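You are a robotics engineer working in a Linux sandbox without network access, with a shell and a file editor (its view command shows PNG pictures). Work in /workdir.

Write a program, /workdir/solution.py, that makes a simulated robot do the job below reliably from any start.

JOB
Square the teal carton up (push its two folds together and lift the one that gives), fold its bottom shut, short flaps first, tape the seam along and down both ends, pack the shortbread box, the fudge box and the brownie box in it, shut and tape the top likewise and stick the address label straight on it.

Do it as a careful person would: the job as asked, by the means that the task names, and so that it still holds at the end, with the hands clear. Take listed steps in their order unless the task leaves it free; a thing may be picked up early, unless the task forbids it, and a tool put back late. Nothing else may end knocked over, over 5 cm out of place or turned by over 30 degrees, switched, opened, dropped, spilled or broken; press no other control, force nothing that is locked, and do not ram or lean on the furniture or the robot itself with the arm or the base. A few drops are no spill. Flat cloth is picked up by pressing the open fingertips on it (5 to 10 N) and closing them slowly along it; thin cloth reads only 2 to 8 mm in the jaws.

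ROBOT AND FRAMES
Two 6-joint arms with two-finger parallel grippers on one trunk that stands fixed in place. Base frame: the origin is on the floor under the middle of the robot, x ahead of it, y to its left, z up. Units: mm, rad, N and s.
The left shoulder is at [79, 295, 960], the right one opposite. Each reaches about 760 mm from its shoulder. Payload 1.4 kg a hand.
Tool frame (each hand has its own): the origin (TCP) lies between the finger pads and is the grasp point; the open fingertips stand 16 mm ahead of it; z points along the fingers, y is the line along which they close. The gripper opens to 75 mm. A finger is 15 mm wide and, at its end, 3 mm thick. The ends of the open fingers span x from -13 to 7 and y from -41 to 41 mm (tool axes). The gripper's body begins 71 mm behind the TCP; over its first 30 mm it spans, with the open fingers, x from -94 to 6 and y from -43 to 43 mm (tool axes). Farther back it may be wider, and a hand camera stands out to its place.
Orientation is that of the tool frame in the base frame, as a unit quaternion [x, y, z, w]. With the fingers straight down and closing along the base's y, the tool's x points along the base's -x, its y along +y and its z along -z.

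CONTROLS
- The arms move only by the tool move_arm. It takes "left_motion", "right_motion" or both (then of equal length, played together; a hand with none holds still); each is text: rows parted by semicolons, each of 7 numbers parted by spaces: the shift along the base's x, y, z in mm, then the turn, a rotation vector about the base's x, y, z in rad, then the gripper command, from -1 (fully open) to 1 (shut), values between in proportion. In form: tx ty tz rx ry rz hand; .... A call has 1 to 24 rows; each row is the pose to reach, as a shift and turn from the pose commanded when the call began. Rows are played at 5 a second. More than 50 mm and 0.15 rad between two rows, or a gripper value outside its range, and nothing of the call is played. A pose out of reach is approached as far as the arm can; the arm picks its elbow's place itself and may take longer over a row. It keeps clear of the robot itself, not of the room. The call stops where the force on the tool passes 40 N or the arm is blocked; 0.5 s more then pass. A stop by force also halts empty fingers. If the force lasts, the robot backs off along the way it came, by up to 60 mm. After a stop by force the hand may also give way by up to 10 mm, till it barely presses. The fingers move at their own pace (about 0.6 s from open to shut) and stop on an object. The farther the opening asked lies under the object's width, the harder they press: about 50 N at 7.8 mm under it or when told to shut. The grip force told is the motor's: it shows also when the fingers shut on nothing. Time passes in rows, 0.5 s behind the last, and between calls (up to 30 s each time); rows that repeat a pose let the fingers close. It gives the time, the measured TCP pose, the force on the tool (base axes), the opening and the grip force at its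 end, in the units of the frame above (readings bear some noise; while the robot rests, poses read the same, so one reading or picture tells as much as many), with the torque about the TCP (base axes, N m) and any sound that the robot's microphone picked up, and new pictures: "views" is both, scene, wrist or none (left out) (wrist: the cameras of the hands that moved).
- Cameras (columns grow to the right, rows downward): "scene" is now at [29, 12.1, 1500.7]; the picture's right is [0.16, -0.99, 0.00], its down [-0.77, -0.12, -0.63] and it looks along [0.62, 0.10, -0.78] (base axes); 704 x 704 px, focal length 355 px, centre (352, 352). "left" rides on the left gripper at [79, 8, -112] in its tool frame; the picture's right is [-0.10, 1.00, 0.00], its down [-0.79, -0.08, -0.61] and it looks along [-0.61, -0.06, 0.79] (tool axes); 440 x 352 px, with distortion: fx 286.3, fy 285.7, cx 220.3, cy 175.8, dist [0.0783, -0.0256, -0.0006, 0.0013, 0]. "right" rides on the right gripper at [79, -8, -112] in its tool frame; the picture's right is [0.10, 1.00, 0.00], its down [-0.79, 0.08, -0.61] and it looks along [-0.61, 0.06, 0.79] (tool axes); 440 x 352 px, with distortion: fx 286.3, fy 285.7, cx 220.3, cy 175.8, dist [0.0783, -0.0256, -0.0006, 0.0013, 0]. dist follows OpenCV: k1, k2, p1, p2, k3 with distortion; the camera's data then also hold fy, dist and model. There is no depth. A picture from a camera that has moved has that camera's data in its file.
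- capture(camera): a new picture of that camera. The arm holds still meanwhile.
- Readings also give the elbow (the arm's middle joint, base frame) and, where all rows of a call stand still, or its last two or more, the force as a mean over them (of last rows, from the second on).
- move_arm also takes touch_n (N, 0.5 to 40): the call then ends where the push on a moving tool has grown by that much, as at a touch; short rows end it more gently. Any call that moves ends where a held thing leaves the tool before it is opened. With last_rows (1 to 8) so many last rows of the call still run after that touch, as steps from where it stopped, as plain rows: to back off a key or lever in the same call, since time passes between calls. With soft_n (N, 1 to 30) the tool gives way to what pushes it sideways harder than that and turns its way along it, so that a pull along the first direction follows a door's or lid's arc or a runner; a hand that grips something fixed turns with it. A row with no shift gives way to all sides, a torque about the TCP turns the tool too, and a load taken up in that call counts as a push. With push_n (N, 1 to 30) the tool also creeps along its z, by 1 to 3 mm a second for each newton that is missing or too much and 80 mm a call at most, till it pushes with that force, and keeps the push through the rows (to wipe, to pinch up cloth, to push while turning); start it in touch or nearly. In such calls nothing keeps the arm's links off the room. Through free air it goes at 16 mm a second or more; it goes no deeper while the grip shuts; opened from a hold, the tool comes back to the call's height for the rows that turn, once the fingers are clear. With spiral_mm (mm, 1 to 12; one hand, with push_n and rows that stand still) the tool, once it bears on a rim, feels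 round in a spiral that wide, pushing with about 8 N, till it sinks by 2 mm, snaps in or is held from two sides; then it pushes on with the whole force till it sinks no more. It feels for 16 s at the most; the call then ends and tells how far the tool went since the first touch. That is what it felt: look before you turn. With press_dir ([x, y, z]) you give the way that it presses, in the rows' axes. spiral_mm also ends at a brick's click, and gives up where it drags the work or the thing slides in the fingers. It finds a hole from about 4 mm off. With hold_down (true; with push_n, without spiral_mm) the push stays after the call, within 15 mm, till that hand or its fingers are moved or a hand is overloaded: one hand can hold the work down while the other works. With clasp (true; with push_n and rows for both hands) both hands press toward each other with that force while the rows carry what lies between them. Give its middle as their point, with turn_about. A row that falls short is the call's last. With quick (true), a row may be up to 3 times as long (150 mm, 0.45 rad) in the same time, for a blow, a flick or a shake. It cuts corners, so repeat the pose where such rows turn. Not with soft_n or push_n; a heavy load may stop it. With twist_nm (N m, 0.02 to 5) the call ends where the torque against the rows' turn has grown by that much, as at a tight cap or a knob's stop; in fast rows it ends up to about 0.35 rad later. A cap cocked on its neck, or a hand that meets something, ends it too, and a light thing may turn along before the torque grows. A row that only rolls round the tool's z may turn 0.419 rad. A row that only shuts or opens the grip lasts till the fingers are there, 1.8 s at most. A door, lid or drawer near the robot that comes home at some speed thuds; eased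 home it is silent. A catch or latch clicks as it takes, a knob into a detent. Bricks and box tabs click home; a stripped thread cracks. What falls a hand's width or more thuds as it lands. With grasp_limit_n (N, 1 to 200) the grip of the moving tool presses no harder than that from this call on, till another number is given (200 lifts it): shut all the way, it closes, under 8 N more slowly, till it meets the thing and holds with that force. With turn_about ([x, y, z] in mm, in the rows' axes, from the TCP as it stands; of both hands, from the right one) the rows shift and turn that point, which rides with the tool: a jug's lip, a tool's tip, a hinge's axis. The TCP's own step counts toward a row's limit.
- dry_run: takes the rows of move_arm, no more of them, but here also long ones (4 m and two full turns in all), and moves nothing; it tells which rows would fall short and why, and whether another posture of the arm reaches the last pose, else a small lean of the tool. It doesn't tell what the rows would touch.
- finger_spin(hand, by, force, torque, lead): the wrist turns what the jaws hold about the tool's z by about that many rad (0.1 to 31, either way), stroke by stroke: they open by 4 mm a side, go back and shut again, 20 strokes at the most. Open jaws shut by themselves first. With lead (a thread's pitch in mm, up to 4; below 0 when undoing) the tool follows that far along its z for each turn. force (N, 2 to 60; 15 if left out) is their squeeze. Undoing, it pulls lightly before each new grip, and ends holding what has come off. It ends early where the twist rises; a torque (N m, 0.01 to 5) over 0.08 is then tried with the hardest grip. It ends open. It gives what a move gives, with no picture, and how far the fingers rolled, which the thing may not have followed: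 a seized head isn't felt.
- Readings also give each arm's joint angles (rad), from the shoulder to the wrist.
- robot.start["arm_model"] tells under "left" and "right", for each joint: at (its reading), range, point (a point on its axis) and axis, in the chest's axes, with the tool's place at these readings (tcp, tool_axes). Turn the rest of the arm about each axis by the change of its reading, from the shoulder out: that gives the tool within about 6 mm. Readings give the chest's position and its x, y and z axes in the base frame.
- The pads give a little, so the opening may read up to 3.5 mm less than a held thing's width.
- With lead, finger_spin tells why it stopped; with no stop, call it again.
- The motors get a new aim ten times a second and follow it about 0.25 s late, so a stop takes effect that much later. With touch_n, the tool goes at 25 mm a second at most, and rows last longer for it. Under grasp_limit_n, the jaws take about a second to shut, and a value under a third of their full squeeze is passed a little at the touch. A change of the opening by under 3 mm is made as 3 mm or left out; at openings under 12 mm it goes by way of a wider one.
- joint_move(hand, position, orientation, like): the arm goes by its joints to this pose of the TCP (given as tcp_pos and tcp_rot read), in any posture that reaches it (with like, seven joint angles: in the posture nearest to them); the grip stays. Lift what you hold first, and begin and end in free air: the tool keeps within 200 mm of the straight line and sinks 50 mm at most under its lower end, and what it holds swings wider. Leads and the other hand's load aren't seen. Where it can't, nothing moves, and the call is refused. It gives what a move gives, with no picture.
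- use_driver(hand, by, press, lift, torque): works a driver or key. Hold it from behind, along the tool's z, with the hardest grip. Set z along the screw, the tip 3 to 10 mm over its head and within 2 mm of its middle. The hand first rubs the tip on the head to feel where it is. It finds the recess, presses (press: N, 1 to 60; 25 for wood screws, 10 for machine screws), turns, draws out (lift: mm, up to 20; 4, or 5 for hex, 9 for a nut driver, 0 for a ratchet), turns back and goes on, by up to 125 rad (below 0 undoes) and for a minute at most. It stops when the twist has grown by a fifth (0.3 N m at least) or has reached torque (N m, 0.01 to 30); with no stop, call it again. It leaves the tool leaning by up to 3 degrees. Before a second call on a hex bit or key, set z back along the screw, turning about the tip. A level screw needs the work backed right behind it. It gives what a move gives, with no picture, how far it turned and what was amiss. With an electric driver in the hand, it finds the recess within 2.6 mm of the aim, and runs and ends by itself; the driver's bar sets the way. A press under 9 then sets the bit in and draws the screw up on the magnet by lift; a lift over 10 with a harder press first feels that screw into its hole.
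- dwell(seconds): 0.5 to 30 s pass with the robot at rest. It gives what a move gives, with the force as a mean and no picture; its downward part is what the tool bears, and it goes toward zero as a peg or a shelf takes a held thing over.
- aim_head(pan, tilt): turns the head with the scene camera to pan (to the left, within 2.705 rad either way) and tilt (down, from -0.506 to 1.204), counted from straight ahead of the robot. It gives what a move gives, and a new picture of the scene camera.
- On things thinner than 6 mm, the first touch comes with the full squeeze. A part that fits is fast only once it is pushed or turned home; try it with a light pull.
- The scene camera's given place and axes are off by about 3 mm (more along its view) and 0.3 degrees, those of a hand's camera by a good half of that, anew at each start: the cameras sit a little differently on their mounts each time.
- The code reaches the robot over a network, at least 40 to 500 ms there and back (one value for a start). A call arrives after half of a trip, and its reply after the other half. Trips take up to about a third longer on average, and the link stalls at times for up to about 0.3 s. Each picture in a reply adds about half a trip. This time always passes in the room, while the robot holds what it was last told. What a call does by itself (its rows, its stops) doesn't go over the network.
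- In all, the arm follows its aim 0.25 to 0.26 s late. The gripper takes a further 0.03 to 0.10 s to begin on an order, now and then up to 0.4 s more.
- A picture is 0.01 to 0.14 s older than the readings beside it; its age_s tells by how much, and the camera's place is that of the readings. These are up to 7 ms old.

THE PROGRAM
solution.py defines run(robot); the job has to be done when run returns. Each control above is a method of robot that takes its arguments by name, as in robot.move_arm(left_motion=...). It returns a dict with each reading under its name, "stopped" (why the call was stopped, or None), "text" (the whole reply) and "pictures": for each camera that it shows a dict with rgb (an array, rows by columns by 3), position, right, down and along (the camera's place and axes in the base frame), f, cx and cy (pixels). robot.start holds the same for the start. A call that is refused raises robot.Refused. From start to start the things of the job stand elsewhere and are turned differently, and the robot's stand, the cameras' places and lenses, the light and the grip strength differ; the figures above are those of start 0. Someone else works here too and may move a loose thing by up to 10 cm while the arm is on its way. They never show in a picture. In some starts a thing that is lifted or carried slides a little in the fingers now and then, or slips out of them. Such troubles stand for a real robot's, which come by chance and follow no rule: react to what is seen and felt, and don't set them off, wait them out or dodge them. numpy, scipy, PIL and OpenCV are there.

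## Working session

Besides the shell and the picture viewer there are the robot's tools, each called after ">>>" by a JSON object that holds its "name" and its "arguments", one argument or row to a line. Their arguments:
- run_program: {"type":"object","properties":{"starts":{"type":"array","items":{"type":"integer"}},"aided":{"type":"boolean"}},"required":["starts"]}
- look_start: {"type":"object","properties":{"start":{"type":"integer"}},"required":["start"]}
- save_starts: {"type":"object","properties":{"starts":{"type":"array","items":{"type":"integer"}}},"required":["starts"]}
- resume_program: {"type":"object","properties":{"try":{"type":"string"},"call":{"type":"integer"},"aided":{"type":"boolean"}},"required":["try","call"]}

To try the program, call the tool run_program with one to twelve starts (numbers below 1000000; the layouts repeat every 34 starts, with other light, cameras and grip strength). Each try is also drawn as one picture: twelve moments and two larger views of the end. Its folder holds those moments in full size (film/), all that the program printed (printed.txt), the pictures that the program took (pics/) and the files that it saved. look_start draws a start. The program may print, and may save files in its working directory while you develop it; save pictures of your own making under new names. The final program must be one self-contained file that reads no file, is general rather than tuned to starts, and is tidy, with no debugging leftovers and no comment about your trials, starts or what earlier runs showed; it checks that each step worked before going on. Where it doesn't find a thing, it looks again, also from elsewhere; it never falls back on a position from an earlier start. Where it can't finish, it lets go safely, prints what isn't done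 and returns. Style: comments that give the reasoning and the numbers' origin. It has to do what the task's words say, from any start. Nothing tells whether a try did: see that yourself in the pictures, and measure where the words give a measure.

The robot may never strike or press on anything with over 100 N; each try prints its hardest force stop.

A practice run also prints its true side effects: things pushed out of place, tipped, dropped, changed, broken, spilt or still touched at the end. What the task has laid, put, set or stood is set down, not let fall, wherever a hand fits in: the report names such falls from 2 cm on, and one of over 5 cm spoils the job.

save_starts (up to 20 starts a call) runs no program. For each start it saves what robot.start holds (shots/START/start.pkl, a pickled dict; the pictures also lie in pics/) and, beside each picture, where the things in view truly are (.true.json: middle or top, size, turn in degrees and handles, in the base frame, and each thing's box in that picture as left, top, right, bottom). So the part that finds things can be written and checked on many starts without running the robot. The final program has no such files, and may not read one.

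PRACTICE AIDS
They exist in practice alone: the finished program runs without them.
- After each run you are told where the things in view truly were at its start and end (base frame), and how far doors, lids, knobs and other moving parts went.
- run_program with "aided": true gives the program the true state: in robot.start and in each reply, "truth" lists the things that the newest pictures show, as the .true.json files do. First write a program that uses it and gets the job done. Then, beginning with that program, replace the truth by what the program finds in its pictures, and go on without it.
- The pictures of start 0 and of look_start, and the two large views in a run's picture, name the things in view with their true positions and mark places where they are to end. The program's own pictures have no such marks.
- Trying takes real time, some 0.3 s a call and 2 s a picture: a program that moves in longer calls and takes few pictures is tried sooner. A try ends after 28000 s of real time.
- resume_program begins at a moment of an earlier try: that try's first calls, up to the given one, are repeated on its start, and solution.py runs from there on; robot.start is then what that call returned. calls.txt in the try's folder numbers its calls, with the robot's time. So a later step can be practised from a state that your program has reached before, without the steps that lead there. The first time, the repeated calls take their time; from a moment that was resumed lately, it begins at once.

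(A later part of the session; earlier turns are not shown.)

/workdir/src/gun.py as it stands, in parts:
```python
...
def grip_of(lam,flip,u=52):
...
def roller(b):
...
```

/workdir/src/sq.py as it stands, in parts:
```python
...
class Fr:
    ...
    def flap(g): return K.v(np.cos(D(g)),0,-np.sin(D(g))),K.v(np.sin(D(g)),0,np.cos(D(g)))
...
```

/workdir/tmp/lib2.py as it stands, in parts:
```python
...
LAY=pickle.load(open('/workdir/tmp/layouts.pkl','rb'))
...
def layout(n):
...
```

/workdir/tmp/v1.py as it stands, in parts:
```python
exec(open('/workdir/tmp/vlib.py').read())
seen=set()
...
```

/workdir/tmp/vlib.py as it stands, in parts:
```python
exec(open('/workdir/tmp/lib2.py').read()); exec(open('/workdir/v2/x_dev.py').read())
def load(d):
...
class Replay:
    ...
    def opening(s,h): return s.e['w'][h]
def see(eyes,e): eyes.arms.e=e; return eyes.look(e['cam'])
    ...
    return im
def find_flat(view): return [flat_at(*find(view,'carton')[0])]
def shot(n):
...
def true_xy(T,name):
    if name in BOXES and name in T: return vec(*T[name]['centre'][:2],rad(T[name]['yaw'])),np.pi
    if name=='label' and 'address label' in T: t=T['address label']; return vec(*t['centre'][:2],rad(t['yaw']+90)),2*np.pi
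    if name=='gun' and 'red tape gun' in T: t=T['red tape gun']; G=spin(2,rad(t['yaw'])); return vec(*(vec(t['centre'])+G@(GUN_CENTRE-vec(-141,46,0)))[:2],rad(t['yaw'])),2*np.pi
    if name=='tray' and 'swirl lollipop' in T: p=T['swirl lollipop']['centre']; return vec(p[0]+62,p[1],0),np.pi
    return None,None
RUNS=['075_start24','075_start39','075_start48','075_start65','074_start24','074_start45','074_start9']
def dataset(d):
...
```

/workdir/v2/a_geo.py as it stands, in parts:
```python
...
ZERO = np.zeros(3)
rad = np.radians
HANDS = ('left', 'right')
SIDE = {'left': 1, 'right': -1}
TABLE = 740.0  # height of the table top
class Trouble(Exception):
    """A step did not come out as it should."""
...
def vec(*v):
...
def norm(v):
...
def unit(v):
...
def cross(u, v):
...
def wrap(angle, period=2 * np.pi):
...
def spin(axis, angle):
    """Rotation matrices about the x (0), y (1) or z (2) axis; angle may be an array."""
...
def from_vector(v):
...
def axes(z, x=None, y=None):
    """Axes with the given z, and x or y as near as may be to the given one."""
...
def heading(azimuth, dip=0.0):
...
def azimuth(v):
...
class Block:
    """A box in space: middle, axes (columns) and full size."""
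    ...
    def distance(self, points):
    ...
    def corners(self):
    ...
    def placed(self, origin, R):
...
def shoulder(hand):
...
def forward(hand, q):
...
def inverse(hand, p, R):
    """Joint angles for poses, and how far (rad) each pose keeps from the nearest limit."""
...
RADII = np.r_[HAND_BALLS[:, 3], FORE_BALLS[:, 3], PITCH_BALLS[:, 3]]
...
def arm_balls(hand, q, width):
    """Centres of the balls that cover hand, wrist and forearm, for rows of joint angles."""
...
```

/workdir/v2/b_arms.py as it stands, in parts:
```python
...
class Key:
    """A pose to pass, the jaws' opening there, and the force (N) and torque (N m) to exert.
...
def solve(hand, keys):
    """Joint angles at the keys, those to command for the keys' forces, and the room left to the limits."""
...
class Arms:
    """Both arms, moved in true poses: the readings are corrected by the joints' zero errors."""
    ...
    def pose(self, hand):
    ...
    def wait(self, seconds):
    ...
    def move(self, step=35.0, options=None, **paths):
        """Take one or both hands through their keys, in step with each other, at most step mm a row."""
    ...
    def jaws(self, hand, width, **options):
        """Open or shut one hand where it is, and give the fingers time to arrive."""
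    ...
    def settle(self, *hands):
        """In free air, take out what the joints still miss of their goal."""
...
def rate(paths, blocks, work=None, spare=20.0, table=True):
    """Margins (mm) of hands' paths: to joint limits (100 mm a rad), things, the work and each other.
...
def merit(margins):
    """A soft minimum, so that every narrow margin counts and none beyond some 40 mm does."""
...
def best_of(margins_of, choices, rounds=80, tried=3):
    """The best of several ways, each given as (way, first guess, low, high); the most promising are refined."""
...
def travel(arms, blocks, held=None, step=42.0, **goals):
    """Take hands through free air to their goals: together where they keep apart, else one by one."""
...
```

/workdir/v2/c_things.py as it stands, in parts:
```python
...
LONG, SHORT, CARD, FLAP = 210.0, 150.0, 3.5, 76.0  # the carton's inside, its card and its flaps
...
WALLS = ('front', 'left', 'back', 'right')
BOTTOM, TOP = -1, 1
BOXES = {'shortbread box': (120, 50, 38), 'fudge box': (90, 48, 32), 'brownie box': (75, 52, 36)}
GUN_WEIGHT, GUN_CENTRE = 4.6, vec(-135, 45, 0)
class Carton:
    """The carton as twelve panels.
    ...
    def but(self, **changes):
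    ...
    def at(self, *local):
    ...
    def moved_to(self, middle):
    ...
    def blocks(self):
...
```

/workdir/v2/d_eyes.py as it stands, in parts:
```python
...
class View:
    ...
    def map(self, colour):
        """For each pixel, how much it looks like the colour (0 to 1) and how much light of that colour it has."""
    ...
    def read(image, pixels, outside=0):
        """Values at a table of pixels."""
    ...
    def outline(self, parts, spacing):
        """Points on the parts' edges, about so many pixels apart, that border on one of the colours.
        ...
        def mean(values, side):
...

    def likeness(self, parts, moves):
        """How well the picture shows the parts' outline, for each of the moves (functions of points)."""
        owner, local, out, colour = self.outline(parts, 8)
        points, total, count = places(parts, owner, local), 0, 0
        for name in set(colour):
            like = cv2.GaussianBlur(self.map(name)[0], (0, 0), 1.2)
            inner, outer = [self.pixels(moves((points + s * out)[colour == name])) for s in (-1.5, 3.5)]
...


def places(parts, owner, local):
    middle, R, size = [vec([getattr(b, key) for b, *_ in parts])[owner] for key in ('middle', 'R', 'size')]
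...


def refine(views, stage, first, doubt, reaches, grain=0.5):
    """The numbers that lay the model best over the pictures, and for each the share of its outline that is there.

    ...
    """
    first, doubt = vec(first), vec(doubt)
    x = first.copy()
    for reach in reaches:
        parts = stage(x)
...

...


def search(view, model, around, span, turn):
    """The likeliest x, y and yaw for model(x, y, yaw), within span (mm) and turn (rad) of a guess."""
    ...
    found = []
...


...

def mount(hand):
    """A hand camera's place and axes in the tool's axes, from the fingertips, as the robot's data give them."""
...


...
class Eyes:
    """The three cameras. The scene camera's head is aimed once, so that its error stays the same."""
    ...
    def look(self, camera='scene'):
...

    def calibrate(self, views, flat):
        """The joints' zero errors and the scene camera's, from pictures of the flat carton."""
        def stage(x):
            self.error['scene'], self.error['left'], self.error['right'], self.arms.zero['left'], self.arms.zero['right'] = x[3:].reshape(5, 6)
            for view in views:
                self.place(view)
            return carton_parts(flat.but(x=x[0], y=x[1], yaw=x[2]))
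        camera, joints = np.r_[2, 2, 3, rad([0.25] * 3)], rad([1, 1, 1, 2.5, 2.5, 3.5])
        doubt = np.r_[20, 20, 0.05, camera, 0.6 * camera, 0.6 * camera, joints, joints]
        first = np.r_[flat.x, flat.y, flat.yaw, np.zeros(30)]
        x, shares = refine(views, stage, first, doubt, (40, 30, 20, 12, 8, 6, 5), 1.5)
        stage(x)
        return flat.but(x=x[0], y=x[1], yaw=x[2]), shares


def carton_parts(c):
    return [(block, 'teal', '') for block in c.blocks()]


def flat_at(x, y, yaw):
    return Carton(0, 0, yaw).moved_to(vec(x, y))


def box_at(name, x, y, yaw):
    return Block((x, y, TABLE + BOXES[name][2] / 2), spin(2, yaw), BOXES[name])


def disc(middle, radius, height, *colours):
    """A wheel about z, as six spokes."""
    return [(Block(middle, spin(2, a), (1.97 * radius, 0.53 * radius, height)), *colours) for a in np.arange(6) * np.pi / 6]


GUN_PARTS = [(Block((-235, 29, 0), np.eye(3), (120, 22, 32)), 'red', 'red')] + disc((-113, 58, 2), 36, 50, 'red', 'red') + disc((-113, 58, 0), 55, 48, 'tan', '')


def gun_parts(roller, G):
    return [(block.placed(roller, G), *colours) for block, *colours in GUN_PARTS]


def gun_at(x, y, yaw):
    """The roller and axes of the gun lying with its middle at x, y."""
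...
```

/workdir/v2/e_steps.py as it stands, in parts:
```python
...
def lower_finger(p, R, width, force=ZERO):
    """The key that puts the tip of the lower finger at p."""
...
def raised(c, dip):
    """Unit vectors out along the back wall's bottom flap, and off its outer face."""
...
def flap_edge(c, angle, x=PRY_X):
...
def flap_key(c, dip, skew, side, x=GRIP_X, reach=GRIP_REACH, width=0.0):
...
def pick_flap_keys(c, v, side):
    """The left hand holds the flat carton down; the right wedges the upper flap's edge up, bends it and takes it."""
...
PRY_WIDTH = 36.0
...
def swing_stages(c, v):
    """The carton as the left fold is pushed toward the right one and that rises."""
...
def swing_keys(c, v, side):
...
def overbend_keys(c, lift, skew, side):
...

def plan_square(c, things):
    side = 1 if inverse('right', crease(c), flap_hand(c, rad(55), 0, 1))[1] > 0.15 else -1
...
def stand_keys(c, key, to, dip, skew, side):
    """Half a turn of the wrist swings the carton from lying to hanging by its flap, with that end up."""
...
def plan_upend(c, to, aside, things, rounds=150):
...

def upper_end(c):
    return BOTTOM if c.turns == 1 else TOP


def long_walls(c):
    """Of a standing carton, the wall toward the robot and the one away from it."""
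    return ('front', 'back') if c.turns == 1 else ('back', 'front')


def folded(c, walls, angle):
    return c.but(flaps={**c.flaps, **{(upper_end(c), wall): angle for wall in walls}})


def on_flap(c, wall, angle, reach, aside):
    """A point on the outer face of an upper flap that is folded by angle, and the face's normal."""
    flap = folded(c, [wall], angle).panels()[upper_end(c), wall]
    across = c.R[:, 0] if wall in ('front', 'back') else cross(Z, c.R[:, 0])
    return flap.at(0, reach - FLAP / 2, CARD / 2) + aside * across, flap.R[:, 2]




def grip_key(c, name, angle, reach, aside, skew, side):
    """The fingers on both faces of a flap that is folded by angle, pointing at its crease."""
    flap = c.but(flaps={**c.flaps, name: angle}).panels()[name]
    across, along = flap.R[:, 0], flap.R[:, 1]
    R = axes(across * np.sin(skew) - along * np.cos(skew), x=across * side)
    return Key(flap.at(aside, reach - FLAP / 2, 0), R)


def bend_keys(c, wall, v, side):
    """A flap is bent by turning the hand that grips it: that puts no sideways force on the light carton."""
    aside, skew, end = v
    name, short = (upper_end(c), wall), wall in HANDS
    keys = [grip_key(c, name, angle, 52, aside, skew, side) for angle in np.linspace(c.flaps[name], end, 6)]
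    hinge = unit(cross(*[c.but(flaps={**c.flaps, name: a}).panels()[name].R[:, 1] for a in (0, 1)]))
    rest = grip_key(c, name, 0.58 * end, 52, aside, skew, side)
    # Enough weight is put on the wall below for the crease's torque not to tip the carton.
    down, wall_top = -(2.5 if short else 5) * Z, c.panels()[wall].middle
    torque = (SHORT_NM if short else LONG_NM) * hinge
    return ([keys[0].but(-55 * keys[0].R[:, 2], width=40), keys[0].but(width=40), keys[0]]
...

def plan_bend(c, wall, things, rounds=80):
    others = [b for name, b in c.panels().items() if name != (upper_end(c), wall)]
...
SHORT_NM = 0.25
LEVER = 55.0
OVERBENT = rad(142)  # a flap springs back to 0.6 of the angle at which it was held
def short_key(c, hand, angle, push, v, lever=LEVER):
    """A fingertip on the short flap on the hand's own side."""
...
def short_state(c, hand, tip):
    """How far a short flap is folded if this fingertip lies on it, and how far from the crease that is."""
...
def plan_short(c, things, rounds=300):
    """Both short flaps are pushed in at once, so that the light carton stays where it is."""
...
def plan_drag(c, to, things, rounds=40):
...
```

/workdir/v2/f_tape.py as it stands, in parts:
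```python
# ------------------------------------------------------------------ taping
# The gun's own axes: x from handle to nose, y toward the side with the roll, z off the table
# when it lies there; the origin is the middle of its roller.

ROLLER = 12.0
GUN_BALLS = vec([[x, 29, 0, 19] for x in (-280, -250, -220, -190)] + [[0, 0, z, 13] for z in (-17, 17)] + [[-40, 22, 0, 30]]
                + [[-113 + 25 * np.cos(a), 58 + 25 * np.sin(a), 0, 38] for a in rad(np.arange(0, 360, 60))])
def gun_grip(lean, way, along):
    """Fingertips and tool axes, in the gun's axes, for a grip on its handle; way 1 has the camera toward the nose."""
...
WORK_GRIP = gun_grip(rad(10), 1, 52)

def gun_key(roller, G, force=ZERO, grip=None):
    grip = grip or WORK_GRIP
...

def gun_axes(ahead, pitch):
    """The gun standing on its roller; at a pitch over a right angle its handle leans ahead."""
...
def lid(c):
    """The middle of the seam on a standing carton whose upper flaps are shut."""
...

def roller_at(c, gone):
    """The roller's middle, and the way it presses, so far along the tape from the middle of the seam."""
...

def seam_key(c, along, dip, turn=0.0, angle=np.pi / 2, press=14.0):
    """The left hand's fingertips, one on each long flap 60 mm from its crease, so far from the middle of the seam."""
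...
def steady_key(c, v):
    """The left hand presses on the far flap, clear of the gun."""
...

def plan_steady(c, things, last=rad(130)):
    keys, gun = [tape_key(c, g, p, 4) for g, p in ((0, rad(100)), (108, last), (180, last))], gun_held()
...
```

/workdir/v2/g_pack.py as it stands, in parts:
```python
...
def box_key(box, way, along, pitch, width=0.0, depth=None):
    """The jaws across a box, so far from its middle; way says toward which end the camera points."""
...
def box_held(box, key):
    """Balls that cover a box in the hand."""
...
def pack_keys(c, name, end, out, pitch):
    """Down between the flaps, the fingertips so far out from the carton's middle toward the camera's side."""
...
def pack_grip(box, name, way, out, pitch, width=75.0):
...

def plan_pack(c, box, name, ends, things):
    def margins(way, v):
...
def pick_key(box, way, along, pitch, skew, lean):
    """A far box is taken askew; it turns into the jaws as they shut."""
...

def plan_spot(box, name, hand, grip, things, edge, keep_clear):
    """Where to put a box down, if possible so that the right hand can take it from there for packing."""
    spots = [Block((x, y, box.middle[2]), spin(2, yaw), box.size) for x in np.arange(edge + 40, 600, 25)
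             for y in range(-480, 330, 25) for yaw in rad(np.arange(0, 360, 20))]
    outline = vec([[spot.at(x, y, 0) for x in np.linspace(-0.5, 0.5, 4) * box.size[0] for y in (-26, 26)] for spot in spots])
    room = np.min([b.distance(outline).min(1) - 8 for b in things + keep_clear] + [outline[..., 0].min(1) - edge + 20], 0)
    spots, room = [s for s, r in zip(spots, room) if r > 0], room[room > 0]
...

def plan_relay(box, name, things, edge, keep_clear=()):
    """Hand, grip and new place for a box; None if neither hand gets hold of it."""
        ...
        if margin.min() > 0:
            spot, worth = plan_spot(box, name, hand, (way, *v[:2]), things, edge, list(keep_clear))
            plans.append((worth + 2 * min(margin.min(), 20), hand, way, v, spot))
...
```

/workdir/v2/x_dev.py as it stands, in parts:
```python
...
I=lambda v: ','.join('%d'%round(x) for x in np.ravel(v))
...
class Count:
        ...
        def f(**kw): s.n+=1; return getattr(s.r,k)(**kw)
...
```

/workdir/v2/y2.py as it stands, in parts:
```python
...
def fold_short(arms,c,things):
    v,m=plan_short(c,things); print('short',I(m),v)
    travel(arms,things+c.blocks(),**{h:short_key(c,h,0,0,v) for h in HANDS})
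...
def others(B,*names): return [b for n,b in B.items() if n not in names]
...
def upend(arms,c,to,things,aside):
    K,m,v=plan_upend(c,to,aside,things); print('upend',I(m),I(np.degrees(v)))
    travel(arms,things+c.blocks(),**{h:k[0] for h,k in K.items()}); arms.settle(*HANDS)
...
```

```bash
cd /workdir; cat v2/r8.py v2/r9.py; grep -n "upend" v2/r*.py | cut -c1-260; cat tmp/fake2.py | head -40
```

```text
def look(arms,hand,eye,at,things):
    d=unit(at-eye); best_=None
    for a in rad(np.arange(-180,180,20)):
        R=axes(d,x=-Z)@spin(2,a)@spin(1,rad(37.7)); k=Key(eye-R@vec(79,8*SIDE[hand],-128),R,75); m=rate({hand:[k]},things).min()
        if best_ is None or m>best_[0]: best_=(m,k)
    print('look',best_[0]); travel(arms,things,**{hand:best_[1]})
def lab(arms,tag,cam='right'):
    T=truth(arms.robot.capture(camera=cam)); t=T.get('address label'); show(arms,tag,['left']); print(arms.opening('left'),heard(arms),t and {k:v for k,v in t.items() if k not in('name','box')})
def main(arms,ctx):
    c=ctx['c']; B=ctx['B']; things=others(B)+[c.body()]
    look(arms,'right',vec(470,-50,950),vec(520,195,850),things)
    end=vec(548,195,815); z=heading(0,rad(24)); plans=[]
    for s in (1,-1):
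        k=Key(end+12*X-2*Z,axes(z,x=s*Y),26); plans.append((rate({'left':[k,k.but(-40*z)]},things,spare=30).min(),s,k))
    print([p[:2] for p in plans]); k=max(plans,key=lambda p:p[0])[2]
    travel(arms,things,left=k.but(-40*z)); arms.settle('left'); arms.move(step=8,left=k); lab(arms,'in'); arms.robot.capture(camera='left')
    arms.jaws('left',0); k=arms.goal['left']; lab(arms,'shut'); mark(arms,'pinched',c=c,B=B)
    for d in ((-5,0,10),(-10,0,25),(-30,0,40),(-70,0,60)):
        arms.move(step=5,left=k.but(vec(d))); lab(arms,d)
    arms.robot.capture(camera='left'); mark(arms,'label',c=c,B=B)
def lab(arms,tag,c,cam='scene'):
    T=truth(arms.robot.capture(camera=cam)); t=T.get('address label'); show(arms,tag,['left']); print(arms.opening('left'),heard(arms),t and (I((vec(t['centre'])-lid(c))@spin(2,c.yaw)),t['yaw'],t['tilt'],t['foot_top_z']))
def main(arms,ctx):
    c=ctx['c']; B=ctx['B']; things=others(B); k=arms.goal['left']
    park(arms,things+[c.body()],['right'])
    arms.move(step=6,left=[k.but(vec(d)) for d in ((-5,0,10),(-10,0,25),(-30,0,55),(-50,0,75))]); lab(arms,'off',c); print(np.degrees(c.yaw))
    a=c.R[:,0]; s=cross(Z,a); mid=lid(c)-46*s; R=axes(heading(c.yaw,rad(30)),x=s*np.sign(k.R[1,0]))
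    at=lambda back,up,**kw: Key(mid+(45-back)*a+up*Z,R,**kw)
    travel(arms,things+[c.body()],held={'left':vec([[0,0,z,25] for z in (25,60)])},left=at(61,70)); arms.settle('left'); lab(arms,'over',c); arms.robot.capture(camera='left')
    for back,up in ((61,52),(62,44),(68,35),(73,24),(77,12),(78,5)):
        arms.move(step=5,left=at(back,up)); lab(arms,(back,up),c)
    arms.robot.capture(camera='left'); mark(arms,'laid',c=c,B=B)
    arms.move(step=5,left=[at(78,8,width=10)]*3); lab(arms,'open',c)
    arms.move(step=5,left=[at(100,10,width=10)]); lab(arms,'back',c); arms.robot.capture(camera='left')
    arms.move(step=10,left=[at(120,50,width=10)]); lab(arms,'up',c); arms.robot.capture(camera='left'); mark(arms,'free',c=c,B=B)
import sys,pickle,numpy as np,os
os.chdir('/workdir/tmp'); G={}; exec(compile(open('../solution.py').read(),'../solution.py','exec'),G); globals().update({k:G[k] for k in('vec','from_vector','inverse','SIDE','Rotation')})
class Fake:
    class Refused(Exception): pass
    def __init__(s,n):
        s.start=pickle.load(open(f'../shots/{n}/start.pkl','rb')); s.T=list(pickle.load(open('layouts.pkl','rb'))[n].values()); s.start['truth']=s.T; s.t=0
        s.P={h:(vec(s.start[h+'_tcp_pos']),Rotation.from_quat(s.start[h+'_tcp_rot']).as_matrix(),-1) for h in SIDE}
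        s.T=[t for t in s.T if not t['name'].startswith('teal')]
        if not any('gun' in t['name'] for t in s.T): s.T.append({'name':'red tape gun','centre':[504,-428,769],'size':[307,125,58],'yaw':5,'tilt':0,'handles':[[412,-453,769]]})
    def rep(s):
        r={'stopped':None,'text':'','truth':s.T,'pictures':s.start['pictures']}
        for h,(p,R,g) in s.P.items():
            q,_=inverse(h,p+16*R[:,2],R); k=SIDE[h]
            r.update({h+'_tcp_pos':p,h+'_tcp_rot':Rotation.from_matrix(R).as_quat(),h+'_force':[0,0,0],h+'_ft_torque':[0,0,0],h+'_grip_width':max(3.2,37.5*(1-g)),h+'_joint angles':[-k*q[0],q[1],0,q[2],q[3],k*q[4]+np.pi/2,-k*q[5]]})
        return r
    def move_arm(s,**kw):
        for h in SIDE:
            if h+'_motion' in kw:
                rows=kw[h+'_motion'].split(';'); v=vec([float(x) for x in rows[-1].split()]); p,R,g=s.P[h]; s.P[h]=(p+v[:3],from_vector(v[3:6])@R,v[6])
        s.t+=0.8+len(rows)/5
        return s.rep()
    def __getattr__(s,k): return lambda **kw:s.rep()
G['heard']=lambda a:''; G['show']=lambda *a,**k: None; G['report']=lambda b,tag='',*a,**k: (print('.',tag,end=' '),G['truth'](b.robot.capture()))[1]
f=Fake(int(sys.argv[1]) if len(sys.argv)>1 else 24)
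if G['MARK']:
    st=G['unpack'](pickle.loads(G['MARK'])[1]); f.P={h:st['commanded'][h]+(1-st['goal'][h].width/37.5,) for h in SIDE}; f.start.update(f.rep())
import time; t=time.time(); G['run'](f); print('\nsim %.0f s, cpu %.0f s'%(f.t,time.time()-t))
```

```bash
cd /workdir; cp -r v2 v2_old; python3 - <<'E'
s=open('v2/d_eyes.py').read()
a=s.index('    def likeness(self, parts, moves):'); b=s.index('def places(parts, owner, local):')
s=s[:a]+'''    def likeness(self, parts, moves, grain=1.0):
        """How well the picture shows the parts' outline, for each of the moves (functions of points)."""
        owner, local, out, colour = self.outline(parts, 8 * grain)
        points, total, count = places(parts, owner, local), 0, 0
        for name in set(colour):
            like = cv2.GaussianBlur(self.map(name)[0], (0, 0), 1.2 * grain)
            inner, outer = [self.pixels(moves((points + s * grain * out)[colour == name])) for s in (-1.5, 3.5)]
            seen = self.seen(inner) & self.seen(outer)
            total = total + (seen * (self.read(like, inner) - self.read(like, outer))).sum(1)
            count = count + seen.sum(1)
        return total / np.maximum(count, 0.6 * len(points) + 1)

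    def coverage(self, parts):
        """The share of the parts' outline that is in the picture and not behind an arm."""
        owner, local, *_ = self.outline(parts, 6)
        return self.seen(self.pixels(places(parts, owner, local))[None]).mean() if len(owner) else 0.0

    def amount(self, colour, points):
        """How much the visible ones of these points look like the colour."""
        pixels = self.pixels(vec(points).reshape(1, -1, 3))
        seen = self.seen(pixels)
        return (self.read(self.map(colour)[0], pixels) * seen).sum() / max(seen.sum(), 1)


'''+s[b:]
s=s.replace('''def refine(views, stage, first, doubt, reaches, grain=0.5):''','''def refine(views, stage, first, doubt, reaches, grain=0.5, start=None):''').replace("    x = first.copy()\n","    x = vec(first if start is None else start)\n")
a=s.index('def search(view, model'); b=s.index('def mount(hand):')
s=s[:a]+'''def search(view, model, around, span, turn, grain):
    """The likeliest x, y and yaw for model(x, y, yaw), within span (mm) and turn (rad) of a guess."""
    middle = vec(*around[:2], TABLE)
    pace = 2.5 * grain * norm(middle - view.eye) / view.lens[0]
    size = max(norm(b.corners()[:, :2] - around[:2]).max() for b, *_ in model(*around))
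    line = np.linspace(-span, span, 2 * int(span / pace) + 1)
    shifts = vec([[x, y, 0] for x in line for y in line])
    yaws = around[2] + np.linspace(-turn, turn, 2 * int(turn * size / pace) + 1)
    found = []
    for group in np.array_split(yaws, min(len(yaws), 1 + int(6 * turn))):  # the outline hardly changes within a third of a radian
        parts = model(*around[:2], group.mean())
        for yaws in np.array_split(group, 1 + len(group) * len(shifts) // 20000):
            turns = spin(2, group.mean() - yaws)
            like = view.likeness(parts, lambda p: (((p - middle) @ turns)[:, None] + middle + shifts[:, None]).reshape(-1, *p.shape), grain)
            i, j = divmod(np.argmax(like), len(shifts))
            found.append((np.max(like), *(around[:2] + shifts[j, :2]), yaws[i]))
    return vec(max(found)[1:])


def spots(view, colour, height, size, edge):
    """Where on the table, at that height, a colour stands out most within a square of the size."""
    x, y = np.meshgrid(np.arange(edge - 20, edge + DEPTH + 20, 4.0), np.arange(-720, 560, 4.0), indexing='ij')
    pixels = view.pixels(np.stack([x, y, np.full_like(x, TABLE + height)], -1))
    like = view.read(view.map(colour)[0], pixels) * view.seen(pixels)
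    amount = cv2.blur(like, (size // 4,) * 2, borderType=cv2.BORDER_CONSTANT)
    amount = cv2.GaussianBlur(amount - cv2.blur(like, (size // 2,) * 2, borderType=cv2.BORDER_REPLICATE), (0, 0), size / 24)
    found = []
    while len(found) < 4 and amount.max() > 0.015:
        i = np.unravel_index(amount.argmax(), x.shape)
        found.append((x[i], y[i]))
        amount[np.hypot(x - x[i], y - y[i]) < 0.8 * size] = 0
    return found


def fit(view, model, around, span, turn):
    """x, y and yaw of a thing that lies near a guess, and the share of its visible outline that fits the picture."""
    grain = max(1, 1.5 * view.lens[0] / norm(vec(*around[:2], TABLE) - view.eye))  # no finer than 1.5 mm
    first = search(view, model, vec(around), span, turn, grain)
    x, shares = refine([view], lambda v: model(*v), first, (10, 10, 0.2), np.int32(grain * vec(4, 3, 2.4)), 0.6 * grain)
    return x, shares[0]


def table_edge(view):
    """The x of the table's front edge, where the dark floor gives way to the light top."""
    x, y = np.meshgrid(np.arange(170, 480, 2.0), np.arange(-450, 450, 6.0), indexing='ij')
    light = view.read(view.rgb.max(2), view.pixels(np.stack([x, y, np.full_like(x, TABLE)], -1)))
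    profile = np.median(light, 1)
    return x[3 + np.argmax(profile[6:] / (profile[:-6] + 30)), 0]


'''+s[b:]
a=s.index('    def calibrate(self, views, flat):')
s=s[:a]+'''    def calibrate(self, views, flat):
        """The joints' zero errors and the cameras', from pictures of the flat carton."""
        errors = *self.error.values(), *self.arms.zero.values()

        def stage(x):
            for error, value in zip(errors, x[3:].reshape(5, 6)):
                error[:] = value
            for view in views:
                self.place(view)
            return carton_parts(flat.but(x=x[0], y=x[1], yaw=x[2]))
        camera, joints = np.r_[2, 2, 3, rad([0.25] * 3)], rad([1, 1, 1, 2.5, 2.5, 3.5])
        doubt = np.r_[20, 20, 0.05, camera, 0.6 * camera, 0.6 * camera, joints, joints]
        first = np.r_[flat.x, flat.y, flat.yaw, np.zeros(30)]
        x, shares = refine(views, stage, first, doubt, (40, 30, 20, 12, 8, 6, 5), 1.5, first + np.r_[0, 0, 0, np.ravel(errors)])
        stage(x)
        return flat.but(x=x[0], y=x[1], yaw=x[2]), shares


def look_key(hand, at, turn, dip, distance, roll, width=0.0):
    """A hand's camera looks at a point: over the shut fingers, or between the open ones."""
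    sight = heading(azimuth(at - shoulder(hand)) + turn, dip)
    R = axes(sight, x=-Z) @ spin(2, roll) @ spin(1, rad(37.7 if width else 21))
    return Key(at - distance * sight - R @ mount(hand)[0], R, width)


def plan_look(at, distance, blocks, screens, hands=HANDS):
    """The hand and key for a steep view of a point, past the screens."""
    def margins(hand, v):
        key = look_key(hand, at, *v)
        sight = np.linspace(at, key.p + key.R @ mount(hand)[0], 8)[1:]
        free = min([b.distance(sight).min() for b in screens], default=99)
        return np.r_[rate({hand: [key]}, blocks, spare=0) - 10, 35 * v[1], 35 + (distance - v[2]) / 4, free - 25]
    choices = [(hand, [0, dip, distance, 0], [-1, 0.6, distance - 20, -1.5], [1, 1.5, distance + 80, 1.5]) for hand in hands for dip in (0.8, 1.2)]
    hand, v, _ = best_of(margins, choices, 50, 2)
    return hand, look_key(hand, at, *v)


def calibration_keys(hand, flat, blocks, near):
    """Views of the flat carton, whole or of its corners, from postures that differ as much as may be."""
    rng = np.random.default_rng(0)
    points = [flat.middle + near * flat.R @ vec(*rng.choice((-1, 1), 2) * (150, 95), 0) for _ in range(300)]
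    ways = rng.uniform([-1.2, 0.65, 200 if near else 300, -1.9], [1.2, 1.45, 240 if near else 380, 1.9], (300, 4))
    keys = [look_key(hand, at, *way, 75) for at, way in zip(points, ways)]
    q, _, room = solve(hand, keys)
    good = [i for i in np.flatnonzero(room > 0.2) if rate({hand: [keys[i]]}, blocks, spare=0).min() > 20]
    chosen = [good[np.argmin(norm(q[good] - q[good].mean(0)))]]
    while len(chosen) < 4:
        chosen.append(good[np.argmax(cdist(q[good], q[chosen]).min(1))])
    return [keys[i] for i in chosen]


def carton_parts(c):
    return [(block, 'teal', '') for block in c.blocks()]


def disc(middle, radius, height):
    """A wheel about z, as six spokes."""
    return [Block(middle, spin(2, a), (1.97 * radius, 0.53 * radius, height)) for a in np.arange(6) * np.pi / 6]


GUN_PARTS = ([(HANDLE, 'red', 'red')] + [(b, 'red', 'red') for b in disc((-113, 58, 2), 36, 50)]
             + [(b, 'tan', '') for b in disc((-113, 58, 0), 55, 48)])


def gun_parts(roller, G):
    return [(block.placed(roller, G), *colours) for block, *colours in GUN_PARTS]


# What is looked for on the table: its model, its colour with the height and width at which that lies, and how it may be turned.
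LOOKS = {'carton': (lambda *v: carton_parts(flat_at(*v)), 'teal', 8, 260, -np.pi / 2, rad(50)),
         'tape gun': (lambda *v: gun_parts(*gun_at(*v)), 'red', 50, 120, 0.5, np.pi / 2),
         'label': (lambda *v: [(label_at(*v), 'white', '')], 'white', 75, 64, 0, rad(45)),
         'tray': (lambda *v: [(tray_at(*v), 'tan', 'tan')], 'tan', 16, 200, 0, rad(10))}
for box, paint in zip(BOXES, ('yellow', 'pink', 'blue')):
    LOOKS[box] = (lambda *v, box=box, paint=paint: [(box_at(box, *v), paint, paint)], paint, 25, 80, 0, np.pi / 2)


def find(view, name, edge):
    """Places on the table where a thing may lie, the likeliest first, each with the share of its whole outline that fits."""
    model, colour, height, size, yaw, turn = LOOKS[name]
    found = [fit(view, model, (*spot, yaw), 0.2 * size + 15, turn) for spot in spots(view, colour, height, size, edge)]
    found = [(place, share * view.coverage(model(*place))) for place, share in found]
    return sorted([f for f in found if f[1] > 0.2], key=lambda f: -f[1])


def fit_carton(view, c, span, turn):
    """The carton near where it is thought to be, with the angles of the flaps that stand up."""
    flaps = [name for name, angle in c.flaps.items() if c.turns % 2 and name[0] == upper_end(c) and angle < rad(65)]

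    def state(x, y, yaw, *angles):
        return c.but(yaw=yaw, flaps={**c.flaps, **dict(zip(flaps, angles))}).moved_to(vec(x, y))
    place = search(view, lambda *v: carton_parts(state(*v)), vec(*c.middle[:2], c.yaw), span, turn, 1.5)
    x, shares = refine([view], lambda v: carton_parts(state(*v)), np.r_[place, [c.flaps[name] for name in flaps]],
                       np.r_[10, 10, 0.1, [0.12] * len(flaps)], (7, 5, 3, 2), 0.6)
    return state(*x), shares[0]
'''
open('v2/d_eyes.py','w').write(s)
s=open('v2/c_things.py').read()
s+='''

def upper_end(c):
    return BOTTOM if c.turns == 1 else TOP


def flat_at(x, y, yaw):
    return Carton(0, 0, yaw).moved_to(vec(x, y))


def box_at(name, x, y, yaw):
    return Block((x, y, TABLE + BOXES[name][2] / 2), spin(2, yaw), BOXES[name])


# The gun's own axes: x from handle to nose, y toward the side with the roll, z off the table
# when it lies there; the origin is the middle of its roller.
HANDLE = Block((-235, 29, 0), np.eye(3), (120, 22, 32))
GUN = [HANDLE, Block((-113, 58, 0), np.eye(3), (104, 104, 58)), Block((-30, 16, 0), np.eye(3), (84, 56, 58))]


def gun_at(x, y, yaw):
    """The roller and axes of the gun lying with its centre of gravity at x, y."""
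    return vec(x, y, TABLE + 29) - spin(2, yaw) @ GUN_CENTRE, spin(2, yaw)


def label_at(x, y, yaw):
    """The label on its feeder, whose edge it overhangs by 20 mm toward -x."""
    return Block((x, y, TABLE + 75), spin(2, yaw), (90, 56, 0.3))


def tray_at(x, y, yaw, height=16):
    """The wooden tray of another job, to the left."""
    return Block((x, y, TABLE + height / 2), spin(2, yaw), (260, 190, height))


def solid(name, place):
    """The blocks that a thing at its place takes up."""
    if name in BOXES:
        return [box_at(name, *place)]
    if name == 'tape gun':
        return [block.placed(*gun_at(*place)) for block in GUN]
    if name == 'label':
        label = label_at(*place)
        return [Block(label.at(38, 0, -37.5), label.R, (118, 120, 75)), label]
    return [tray_at(*place, 105)]  # with the biscuits that stand on it


DEPTH = 400.0  # of the free part of the table; behind it the leaflets lean back


def leaflets(edge):
    return Block((edge + DEPTH + 60, 0, TABLE + 130), spin(1, rad(23)), (10, 2000, 290))
'''
open('v2/c_things.py','w').write(s)
s=open('v2/e_steps.py').read()
s=s.replace('''def upper_end(c):
    return BOTTOM if c.turns == 1 else TOP


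''','').replace('\n\n\n\n\n','\n\n\n')
open('v2/e_steps.py','w').write(s)
s=open('v2/f_tape.py').read()
s=s.replace('''# The gun's own axes: x from handle to nose, y toward the side with the roll, z off the table
# when it lies there; the origin is the middle of its roller.
''','')
open('v2/f_tape.py','w').write(s)
s=open('tmp/vlib.py').read()
s=s.replace("flat_at(*find(view,'carton')[0])","flat_at(*find(view,'carton',table_edge(view))[0][0])").replace("name=='gun'","name=='tape gun'")
open('tmp/vlib.py','w').write(s)
E
cat > tmp/v2.py <<'E'
exec(open('/workdir/tmp/vlib.py').read())
import sys
V=[(d[2]+d[-2:]+'/%d'%i,e['tag'],v,T) for d in RUNS for i,(e,v,T) in enumerate(dataset(d))]
print('edge',[int(table_edge(v)-T['swirl lollipop']['centre'][0]+158) for n,t,v,T in V if t=='first'],[int(table_edge(see(Eyes(Replay()),shot(n)))-LAY[n]['swirl lollipop']['centre'][0]+158) for n in range(34)])
for name in list(LOOKS)[1:]:
    t=time.time(); first=[]; close=[]; false=[]
    for n,tag,v,T in V:
        x0,per=true_xy(T,name); own=tag.endswith(name)
        if x0 is None or not(tag=='first' or own or int(n[4:])%3==0): continue
        F=find(v,name,T['swirl lollipop']['centre'][0]-158); ok=[norm((x-x0)[:2])<35 for x,s in F]
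        if tag=='first': first.append('%d:%d'%(ok.index(True),100*F[ok.index(True)][1]) if any(ok) else '-')
        if own: close.append('%s/%d'%(I([*(F[0][0]-x0)[:2],np.degrees(wrap(F[0][0][2]-x0[2],per))]),100*F[0][1]) if F else '-')
        false+=[(-int(100*s),n) for (x,s),o in zip(F,ok) if not o and v.camera!='scene']
    print(name,'%.0fs'%(time.time()-t),'scene',*first,'| close',*close,'| false',sorted(false)[:4])
E
timeout 550 python3 tmp/v2.py
```

```text
edge [0, -6, -4, 10, -2, 2, 4] [8, 10, 0, 2, 4, -2, 6, 2, 4, 6, 6, 10, 6, 6, 4, 4, 6, 0, -2, 4, 2, 6, 8, 6, 0, 4, 0, 6, 6, 8, 4, -6, 0, 4]
tape gun 30s scene 0:77 0:74 0:52 0:69 0:77 0:38 0:70 | close 45,2,111/58 1,-1,-2/44 41,-14,115/49 | false [(-58, '445/3'), (-58, '548/23'), (-56, '524/9'), (-51, '524/6')]
label 6s scene 0:84 0:100 0:84 0:84 0:88 0:84 0:100 | close -1,-9,-1/67 -8,0,0/74 -13,7,1/80 -1,-2,-1/75 -2,-10,-1/67 -10,6,0/70 5,-8,-2/75 | false [(-51, '445/12'), (-51, '445/9'), (-46, '548/6'), (-45, '548/6')]
tray 4s scene 0:79 - 0:82 - 0:72 0:81 0:85 | close | false [(-30, '524/6'), (-23, '445/6'), (-23, '524/3'), (-21, '424/3')]
shortbread box 7s scene 0:100 0:100 - 0:70 0:100 0:54 0:100 | close -4,-6,-2/94 -10,0,-1/97 -14,3,1/100 -2,-1,-1/80 -5,-6,-1/89 -15,5,0/88 1,-6,-2/83 | false [(-34, '4t9/12'), (-34, '539/10'), (-31, '4t9/3'), (-31, '539/10')]
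fudge box 5s scene 0:100 0:50 0:45 0:65 0:100 - 0:77 | close -1,-5,-1/61 -11,-2,1/50 -14,5,1/93 4,0,-1/55 -4,-6,0/62 -11,2,0/77 3,-6,-1/67 | false [(-48, '524/6'), (-47, '4t9/3'), (-45, '548/6'), (-43, '445/7')]
brownie box 4s scene 0:50 0:65 0:68 0:61 0:50 0:61 - | close -2,-11,-1/81 -8,-6,-1/72 -6,5,1/78 1,-8,-1/100 -14,-25,88/47 0,6,0/52 2,-14,-2/76 | false [(-47, '548/22'), (-44, '565/22'), (-32, '539/22'), (-30, '445/12')]
```

```bash
cd /workdir; python3 - <<'E'
s=open('v2/f_tape.py').read()
a=s.index('def gun_key('); b=s.index('def gun_axes(')
s=s[:a]+'''def gun_key(roller, G, grip=WORK_GRIP, force=ZERO):
    p, R = roller + G @ grip[0], G @ grip[1]
    return Key(p, R, 0, force, cross(roller - p, force) / 1000, GUN_WEIGHT, (GUN_CENTRE - grip[0]) @ grip[1])


def gun_held(grip=WORK_GRIP):
    return np.column_stack([(GUN_BALLS[:, :3] - grip[0]) @ grip[1], GUN_BALLS[:, 3]])


def pivot_keys(place, yaw, way, lean):
    """The gun is turned where it lies, about its centre of gravity."""
    p, R = gun_grip(lean, way, 40)
    return [Key(roller + G @ p + 3 * Z, G @ R) for roller, G in (gun_at(*place[:2], a) for a in np.linspace(place[2], yaw, 9))]


def plan_pivot(place, yaw, blocks):
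    def margins(way, v):
        keys = [k.but(width=48) for k in pivot_keys(place, yaw, way, *v)[::4]]
        return np.r_[rate({'right': keys + [k.but(70 * Z) for k in keys[::2]]}, blocks, spare=40), 40 - 30 * abs(v[0])]
    way, v, margin = best_of(margins, [(way, [0], [-0.6], [0.6]) for way in (1, -1)], 25)
    return pivot_keys(place, yaw, way, *v), margin


def work_yaw(place, blocks):
    """The wrist can't roll to the working grip until the gun's nose points well to the left."""
    def worth(yaw):
        key = gun_key(*gun_at(*place[:2], yaw))
        nose = min(b.distance(gun_at(*place[:2], yaw)[0]) for b in blocks) - 10
        return merit(np.r_[rate({'right': [key, key.but(100 * Z)]}, blocks, spare=40), nose]) - 8 * abs(yaw - place[2])
    return max(np.r_[place[2], rad(np.arange(30, 100, 5))], key=worth)


'''+s[b:]
a=s.index('def roller_at('); b=s.index('def seam_key(')
s=s[:a]+'''WALL = LONG / 2 + CARD + ROLLER  # from the middle of the seam to the roller on an end wall
LEG = 50.0  # of tape down each end
LAST_PITCH = rad(146)  # at less than 135 degrees the blade meets the far wall


def tape_axes(c):
    """x along the seam, toward the left end, and z up."""
    return axes(Z, x=-c.R[:, 0])


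def tape_key(c, at, pitch, force=ZERO, grip=WORK_GRIP):
    """The roller at a place and with a force, both in the seam's axes."""
    F = tape_axes(c)
    return gun_key(lid(c) + F @ at, gun_axes(F[:, 0], pitch), grip, F @ force)


'''+s[b:]
a=s.index('def plan_steady(')
s=s[:a]+'''def plan_steady(c, things):
    keys = [tape_key(c, vec(x, 0, z), pitch, -4 * Z) for x, z, pitch in ((0, ROLLER, rad(100)), (108, ROLLER, LAST_PITCH), (WALL, -LEG, LAST_PITCH))]
    body, gun = [c.body()], gun_held()

    def margins(_, v):
        key = steady_key(c, v)
        hand = arm_balls('left', solve('left', [key])[0], np.zeros(1))[0]
        gap = min((cdist(k.p + gun[:, :3] @ k.R.T, hand) - RADII - gun[:, 3:]).min() for k in keys)
        return np.r_[rate({'left': [key] * 3, 'right': keys}, things, lambda i: body, 25), gap]
    choices = [(None, [70, 55, -0.55, 0.55, roll], [20, 40, -1.2, 0.45, -2], [80, 58, 0.3, 1.3, 2]) for roll in (-1.3, -0.5, 0.3)]
    _, v, margin = best_of(margins, choices, 150)
    return steady_key(c, v), margin


class Roller:
    """Leads the gun's roller by the joints' readings, in the seam's axes, and listens to the tape."""

    def __init__(self, arms, c, grip):
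        self.arms, self.c, self.grip = arms, c, grip
        self.offset, self.heard = np.zeros(3), ''

    def place(self):
        tip, R = self.arms.pose('right')
        return (tip - R @ self.grip[1].T @ self.grip[0] - lid(self.c)) @ tape_axes(self.c)

    def go(self, x, z, pitch, force=ZERO, free='', step=8):
        """What the roller misses across the seam, and along the axes named free, is made up for in the next move."""
        aim = vec(x, 0, z)
        self.arms.move(step, right=tape_key(self.c, aim + self.offset, pitch, force, self.grip))
        self.offset -= 0.6 * (self.place() - aim) * ['x' in free, True, 'z' in free]
        self.heard += ''.join(line for line in self.arms.reading['text'].splitlines() if line.startswith('heard'))


# ---------------------------------------------------------------- labelling

LABEL_ASIDE = 42.0  # from the seam, on the flap toward the robot, as the leaflet shows it
# The fingertips' way as the label is laid: back from where its far end is to lie, and up from the lid.
LAYING = ((61, 70), (61, 52), (62, 44), (68, 35), (73, 24), (77, 12), (78, 5))


def pinch_key(label, side, dip):
    """The jaws above and below the label's overhanging end, 12 mm in."""
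    return Key(label.at(-33, 0, -2), axes(heading(azimuth(label.R[:, 0]), dip), x=side * label.R[:, 1]), 26)


def peel_keys(label, key):
    return [key.but(label.R @ vec(shift), width=0) for shift in ((-5, 0, 10), (-10, 0, 25), (-30, 0, 55), (-50, 0, 75))]


def label_place(c):
    return Block(lid(c) - LABEL_ASIDE * cross(Z, c.R[:, 0]), spin(2, c.yaw), (90, 56, 0.3))


def lay_keys(c, side, way):
    """The label hangs from the jaws; its far end sticks first, and the rest is lowered without slack."""
    place = label_place(c)
    R = axes(heading(c.yaw, rad(30)), x=side * place.R[:, 1])
    return [Key(place.at(45 - back, 0, up), R) for back, up in way]


def plan_label(label, c, things):
    def margins(side, v):
        key = pinch_key(label, side, *v)
        return np.r_[rate({'left': [key.but(-40 * key.R[:, 2]), key, peel_keys(label, key)[-1]]}, things + [c.body()], spare=30),
                     rate({'left': lay_keys(c, side, LAYING[::6])}, things, lambda i: [c.body()], 30), 30 - 60 * abs(v[0] - 0.42)]
    side, v, margin = best_of(margins, [(side, [0.42], [0.25], [0.55]) for side in (1, -1)], 20)
    return side, v[0], margin


def press_keys(points, turns, width, force, v):
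    """The fingertips side by side on level surfaces, pressing down; the hand turns with the thing it presses on."""
    way, dip, roll = v
    R = axes(heading(way, dip), y=heading(way + np.pi / 2)) @ spin(2, np.pi * round(roll))
    return [Key(p + 7 * np.cos(dip) * Z, spin(2, turn) @ R, width, force) for p, turn in zip(points, turns)]


def plan_press(points, turns, width, blocks, ways, hands=HANDS):
    """The hand and its keys for pressing on these points; ways are the ranges of the azimuths in which it may point."""
    def margins(hand, v):
        keys = press_keys(points[::len(points) - 1], turns[::len(turns) - 1], width, -6 * Z, (*v, 0))
        return np.r_[rate({hand: keys + [k.but(40 * Z, force=ZERO) for k in keys]}, blocks, spare=25, table=False), 30 * v[1]]
    choices = [(hand, [(low + high) / 2, dip], [low, 0.6], [high, 1.5]) for hand in hands for low, high in ways for dip in (0.85, 1.3)]
    hand, v, margin = best_of(margins, choices, 50)
    return hand, press_keys(points, turns, width, ZERO, (*v, 0)), margin
'''
s=s.replace('''    way, dip, roll = v
    R = axes(heading(way, dip), y=heading(way + np.pi / 2)) @ spin(2, np.pi * round(roll))''','''    way, dip = v
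    R = axes(heading(way, dip), y=heading(way + np.pi / 2))''').replace('(*v, 0))','v)')
open('v2/f_tape.py','w').write(s)
s=open('v2/g_pack.py').read()
s=s.replace("def plan_spot(box, name, hand, grip, things, edge, keep_clear):","def plan_spot(box, name, hand, grip, things, corner, keep_clear):")
s=s.replace("for x in np.arange(edge + 40, 600, 25)\n             for y in range(-480, 330, 25)","for x in np.arange(corner[0] + 40, 600, 20)\n             for y in np.arange(corner[1], 330, 20)").replace("outline[..., 0].min(1) - edge + 20","outline[..., 0].min(1) - corner[0] + 10")
s=s.replace("def plan_relay(box, name, things, edge, keep_clear=()):","def plan_relay(box, name, things, corner, keep_clear):").replace("things, edge, list(keep_clear))","things, corner, keep_clear)")
open('v2/g_pack.py','w').write(s)
E
cat > v2/h_job.py <<'E'


# ----------------------------------------------------------------- the job

# At rest the hands are out to the sides, and the scene camera sees the whole table.
REST = {hand: Key(*forward(hand, vec(1.15 * SIDE[hand], -0.1, 1.7, 1.1, 0, 0))) for hand in HANDS}
UNKNOWN = Block((600, 0, TABLE + 45), np.eye(3), (800, 1600, 90))  # whatever may lie on the table
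STATION_YAW = rad(-55)  # the seam points at the left shoulder, and the right wrist can lead the gun along it


class Job:
    def __init__(self, robot):
        self.arms = Arms(robot)
        self.eyes = Eyes(self.arms)
        self.edge = self.c = self.station = self.gun_home = self.grip = None
        self.places = {}  # x, y and yaw of what lies on the table
        self.packed = {}  # toward which end of the carton each box lies

    # ---- moving about

    def things(self, *but):
        return [leaflets(self.edge)] + [b for name, place in self.places.items() if name not in but for b in solid(name, place)]

    def blocks(self, *but):
        return self.things(*but) + self.c.blocks()

    def park(self, *hands, blocks=()):
        goals = {hand: REST[hand] for hand in hands or HANDS if norm(self.arms.goal[hand].p - REST[hand].p) > 1}
        if goals:
            travel(self.arms, self.blocks() + list(blocks), **goals)

    def reach(self, blocks=None, held=None, **goals):
        """Take hands to their keys, with the other one at rest."""
        for hand in set(HANDS) - set(goals):
            self.park(hand)
        travel(self.arms, blocks or self.blocks(), held, **goals)
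        self.arms.settle(*goals)

    def let_go(self):
        """After trouble the hands relax, open and draw back along their fingers."""
        for hand in HANDS:
            if norm(self.arms.goal[hand].p - REST[hand].p) > 1 and not (hand == 'right' and self.grip):
                key = Key(*self.arms.pose(hand), min(75, self.arms.opening(hand) + 25))
                backs = [key.but(60 * part * unit(way)) for part in (1, 0.5) for way in (Z / 2 - key.R[:, 2], Z, -key.R[:, 2])]
                self.arms.move(12, **{hand: [key] * 3 + [k for k in backs if solve(hand, [k])[2][0] > 0][:1]})

    def attempt(self, step, *args, look=None, tries=4):
        """A step that went wrong is begun anew, after a fresh look."""
        for left in range(tries)[::-1]:
            try:
                return step(*args)
            except Trouble as trouble:
                if not left:
                    raise
                print('trying again:', trouble)
            self.let_go()
            (look or self.see_carton)()

    def hold(self, hand, width, what):
        """Check that the jaws have shut on something so thick; the pads give by up to 3.5 mm."""
        if not max(width - 6, 1) < self.arms.opening(hand) < width + 3:
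            raise Trouble('the %s is not in the jaws' % what)

    # ---- looking

    def look_at(self, x, y, distance):
        at, blocks = vec(x, y, TABLE + 30), self.blocks() + [UNKNOWN]
        hand, key = plan_look(at, distance, blocks, self.c.blocks() if self.c.turns else [])
        self.reach(blocks, **{hand: key})
        return self.eyes.look(hand)

    def locate(self, name):
        """The scene camera suggests where a thing lies, and a hand's camera confirms it; else that one searches the table."""
        model, _, _, size, _, turn = LOOKS[name]
        self.places.pop(name, None)
        self.park(blocks=[UNKNOWN])
        guesses = find(self.eyes.look(), name, self.edge)[:2]
        sweep = [(self.edge + x, y) for y in (150, -100, -350, -550) for x in (100, 280)]
        for _ in range(20):
            if guesses:
                guess = guesses.pop(0)[0]
                view = self.look_at(*guess[:2], 200 + 1.2 * size)
                place, share = fit(view, model, guess, 30, turn if name in BOXES else 0.3)
                if share * view.coverage(model(*place)) > 0.5:
                    self.places[name] = place
                    return
            elif sweep:
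                view = self.look_at(*sweep.pop(0), 330)
                guess = vec(0, 0, 0)
            else:
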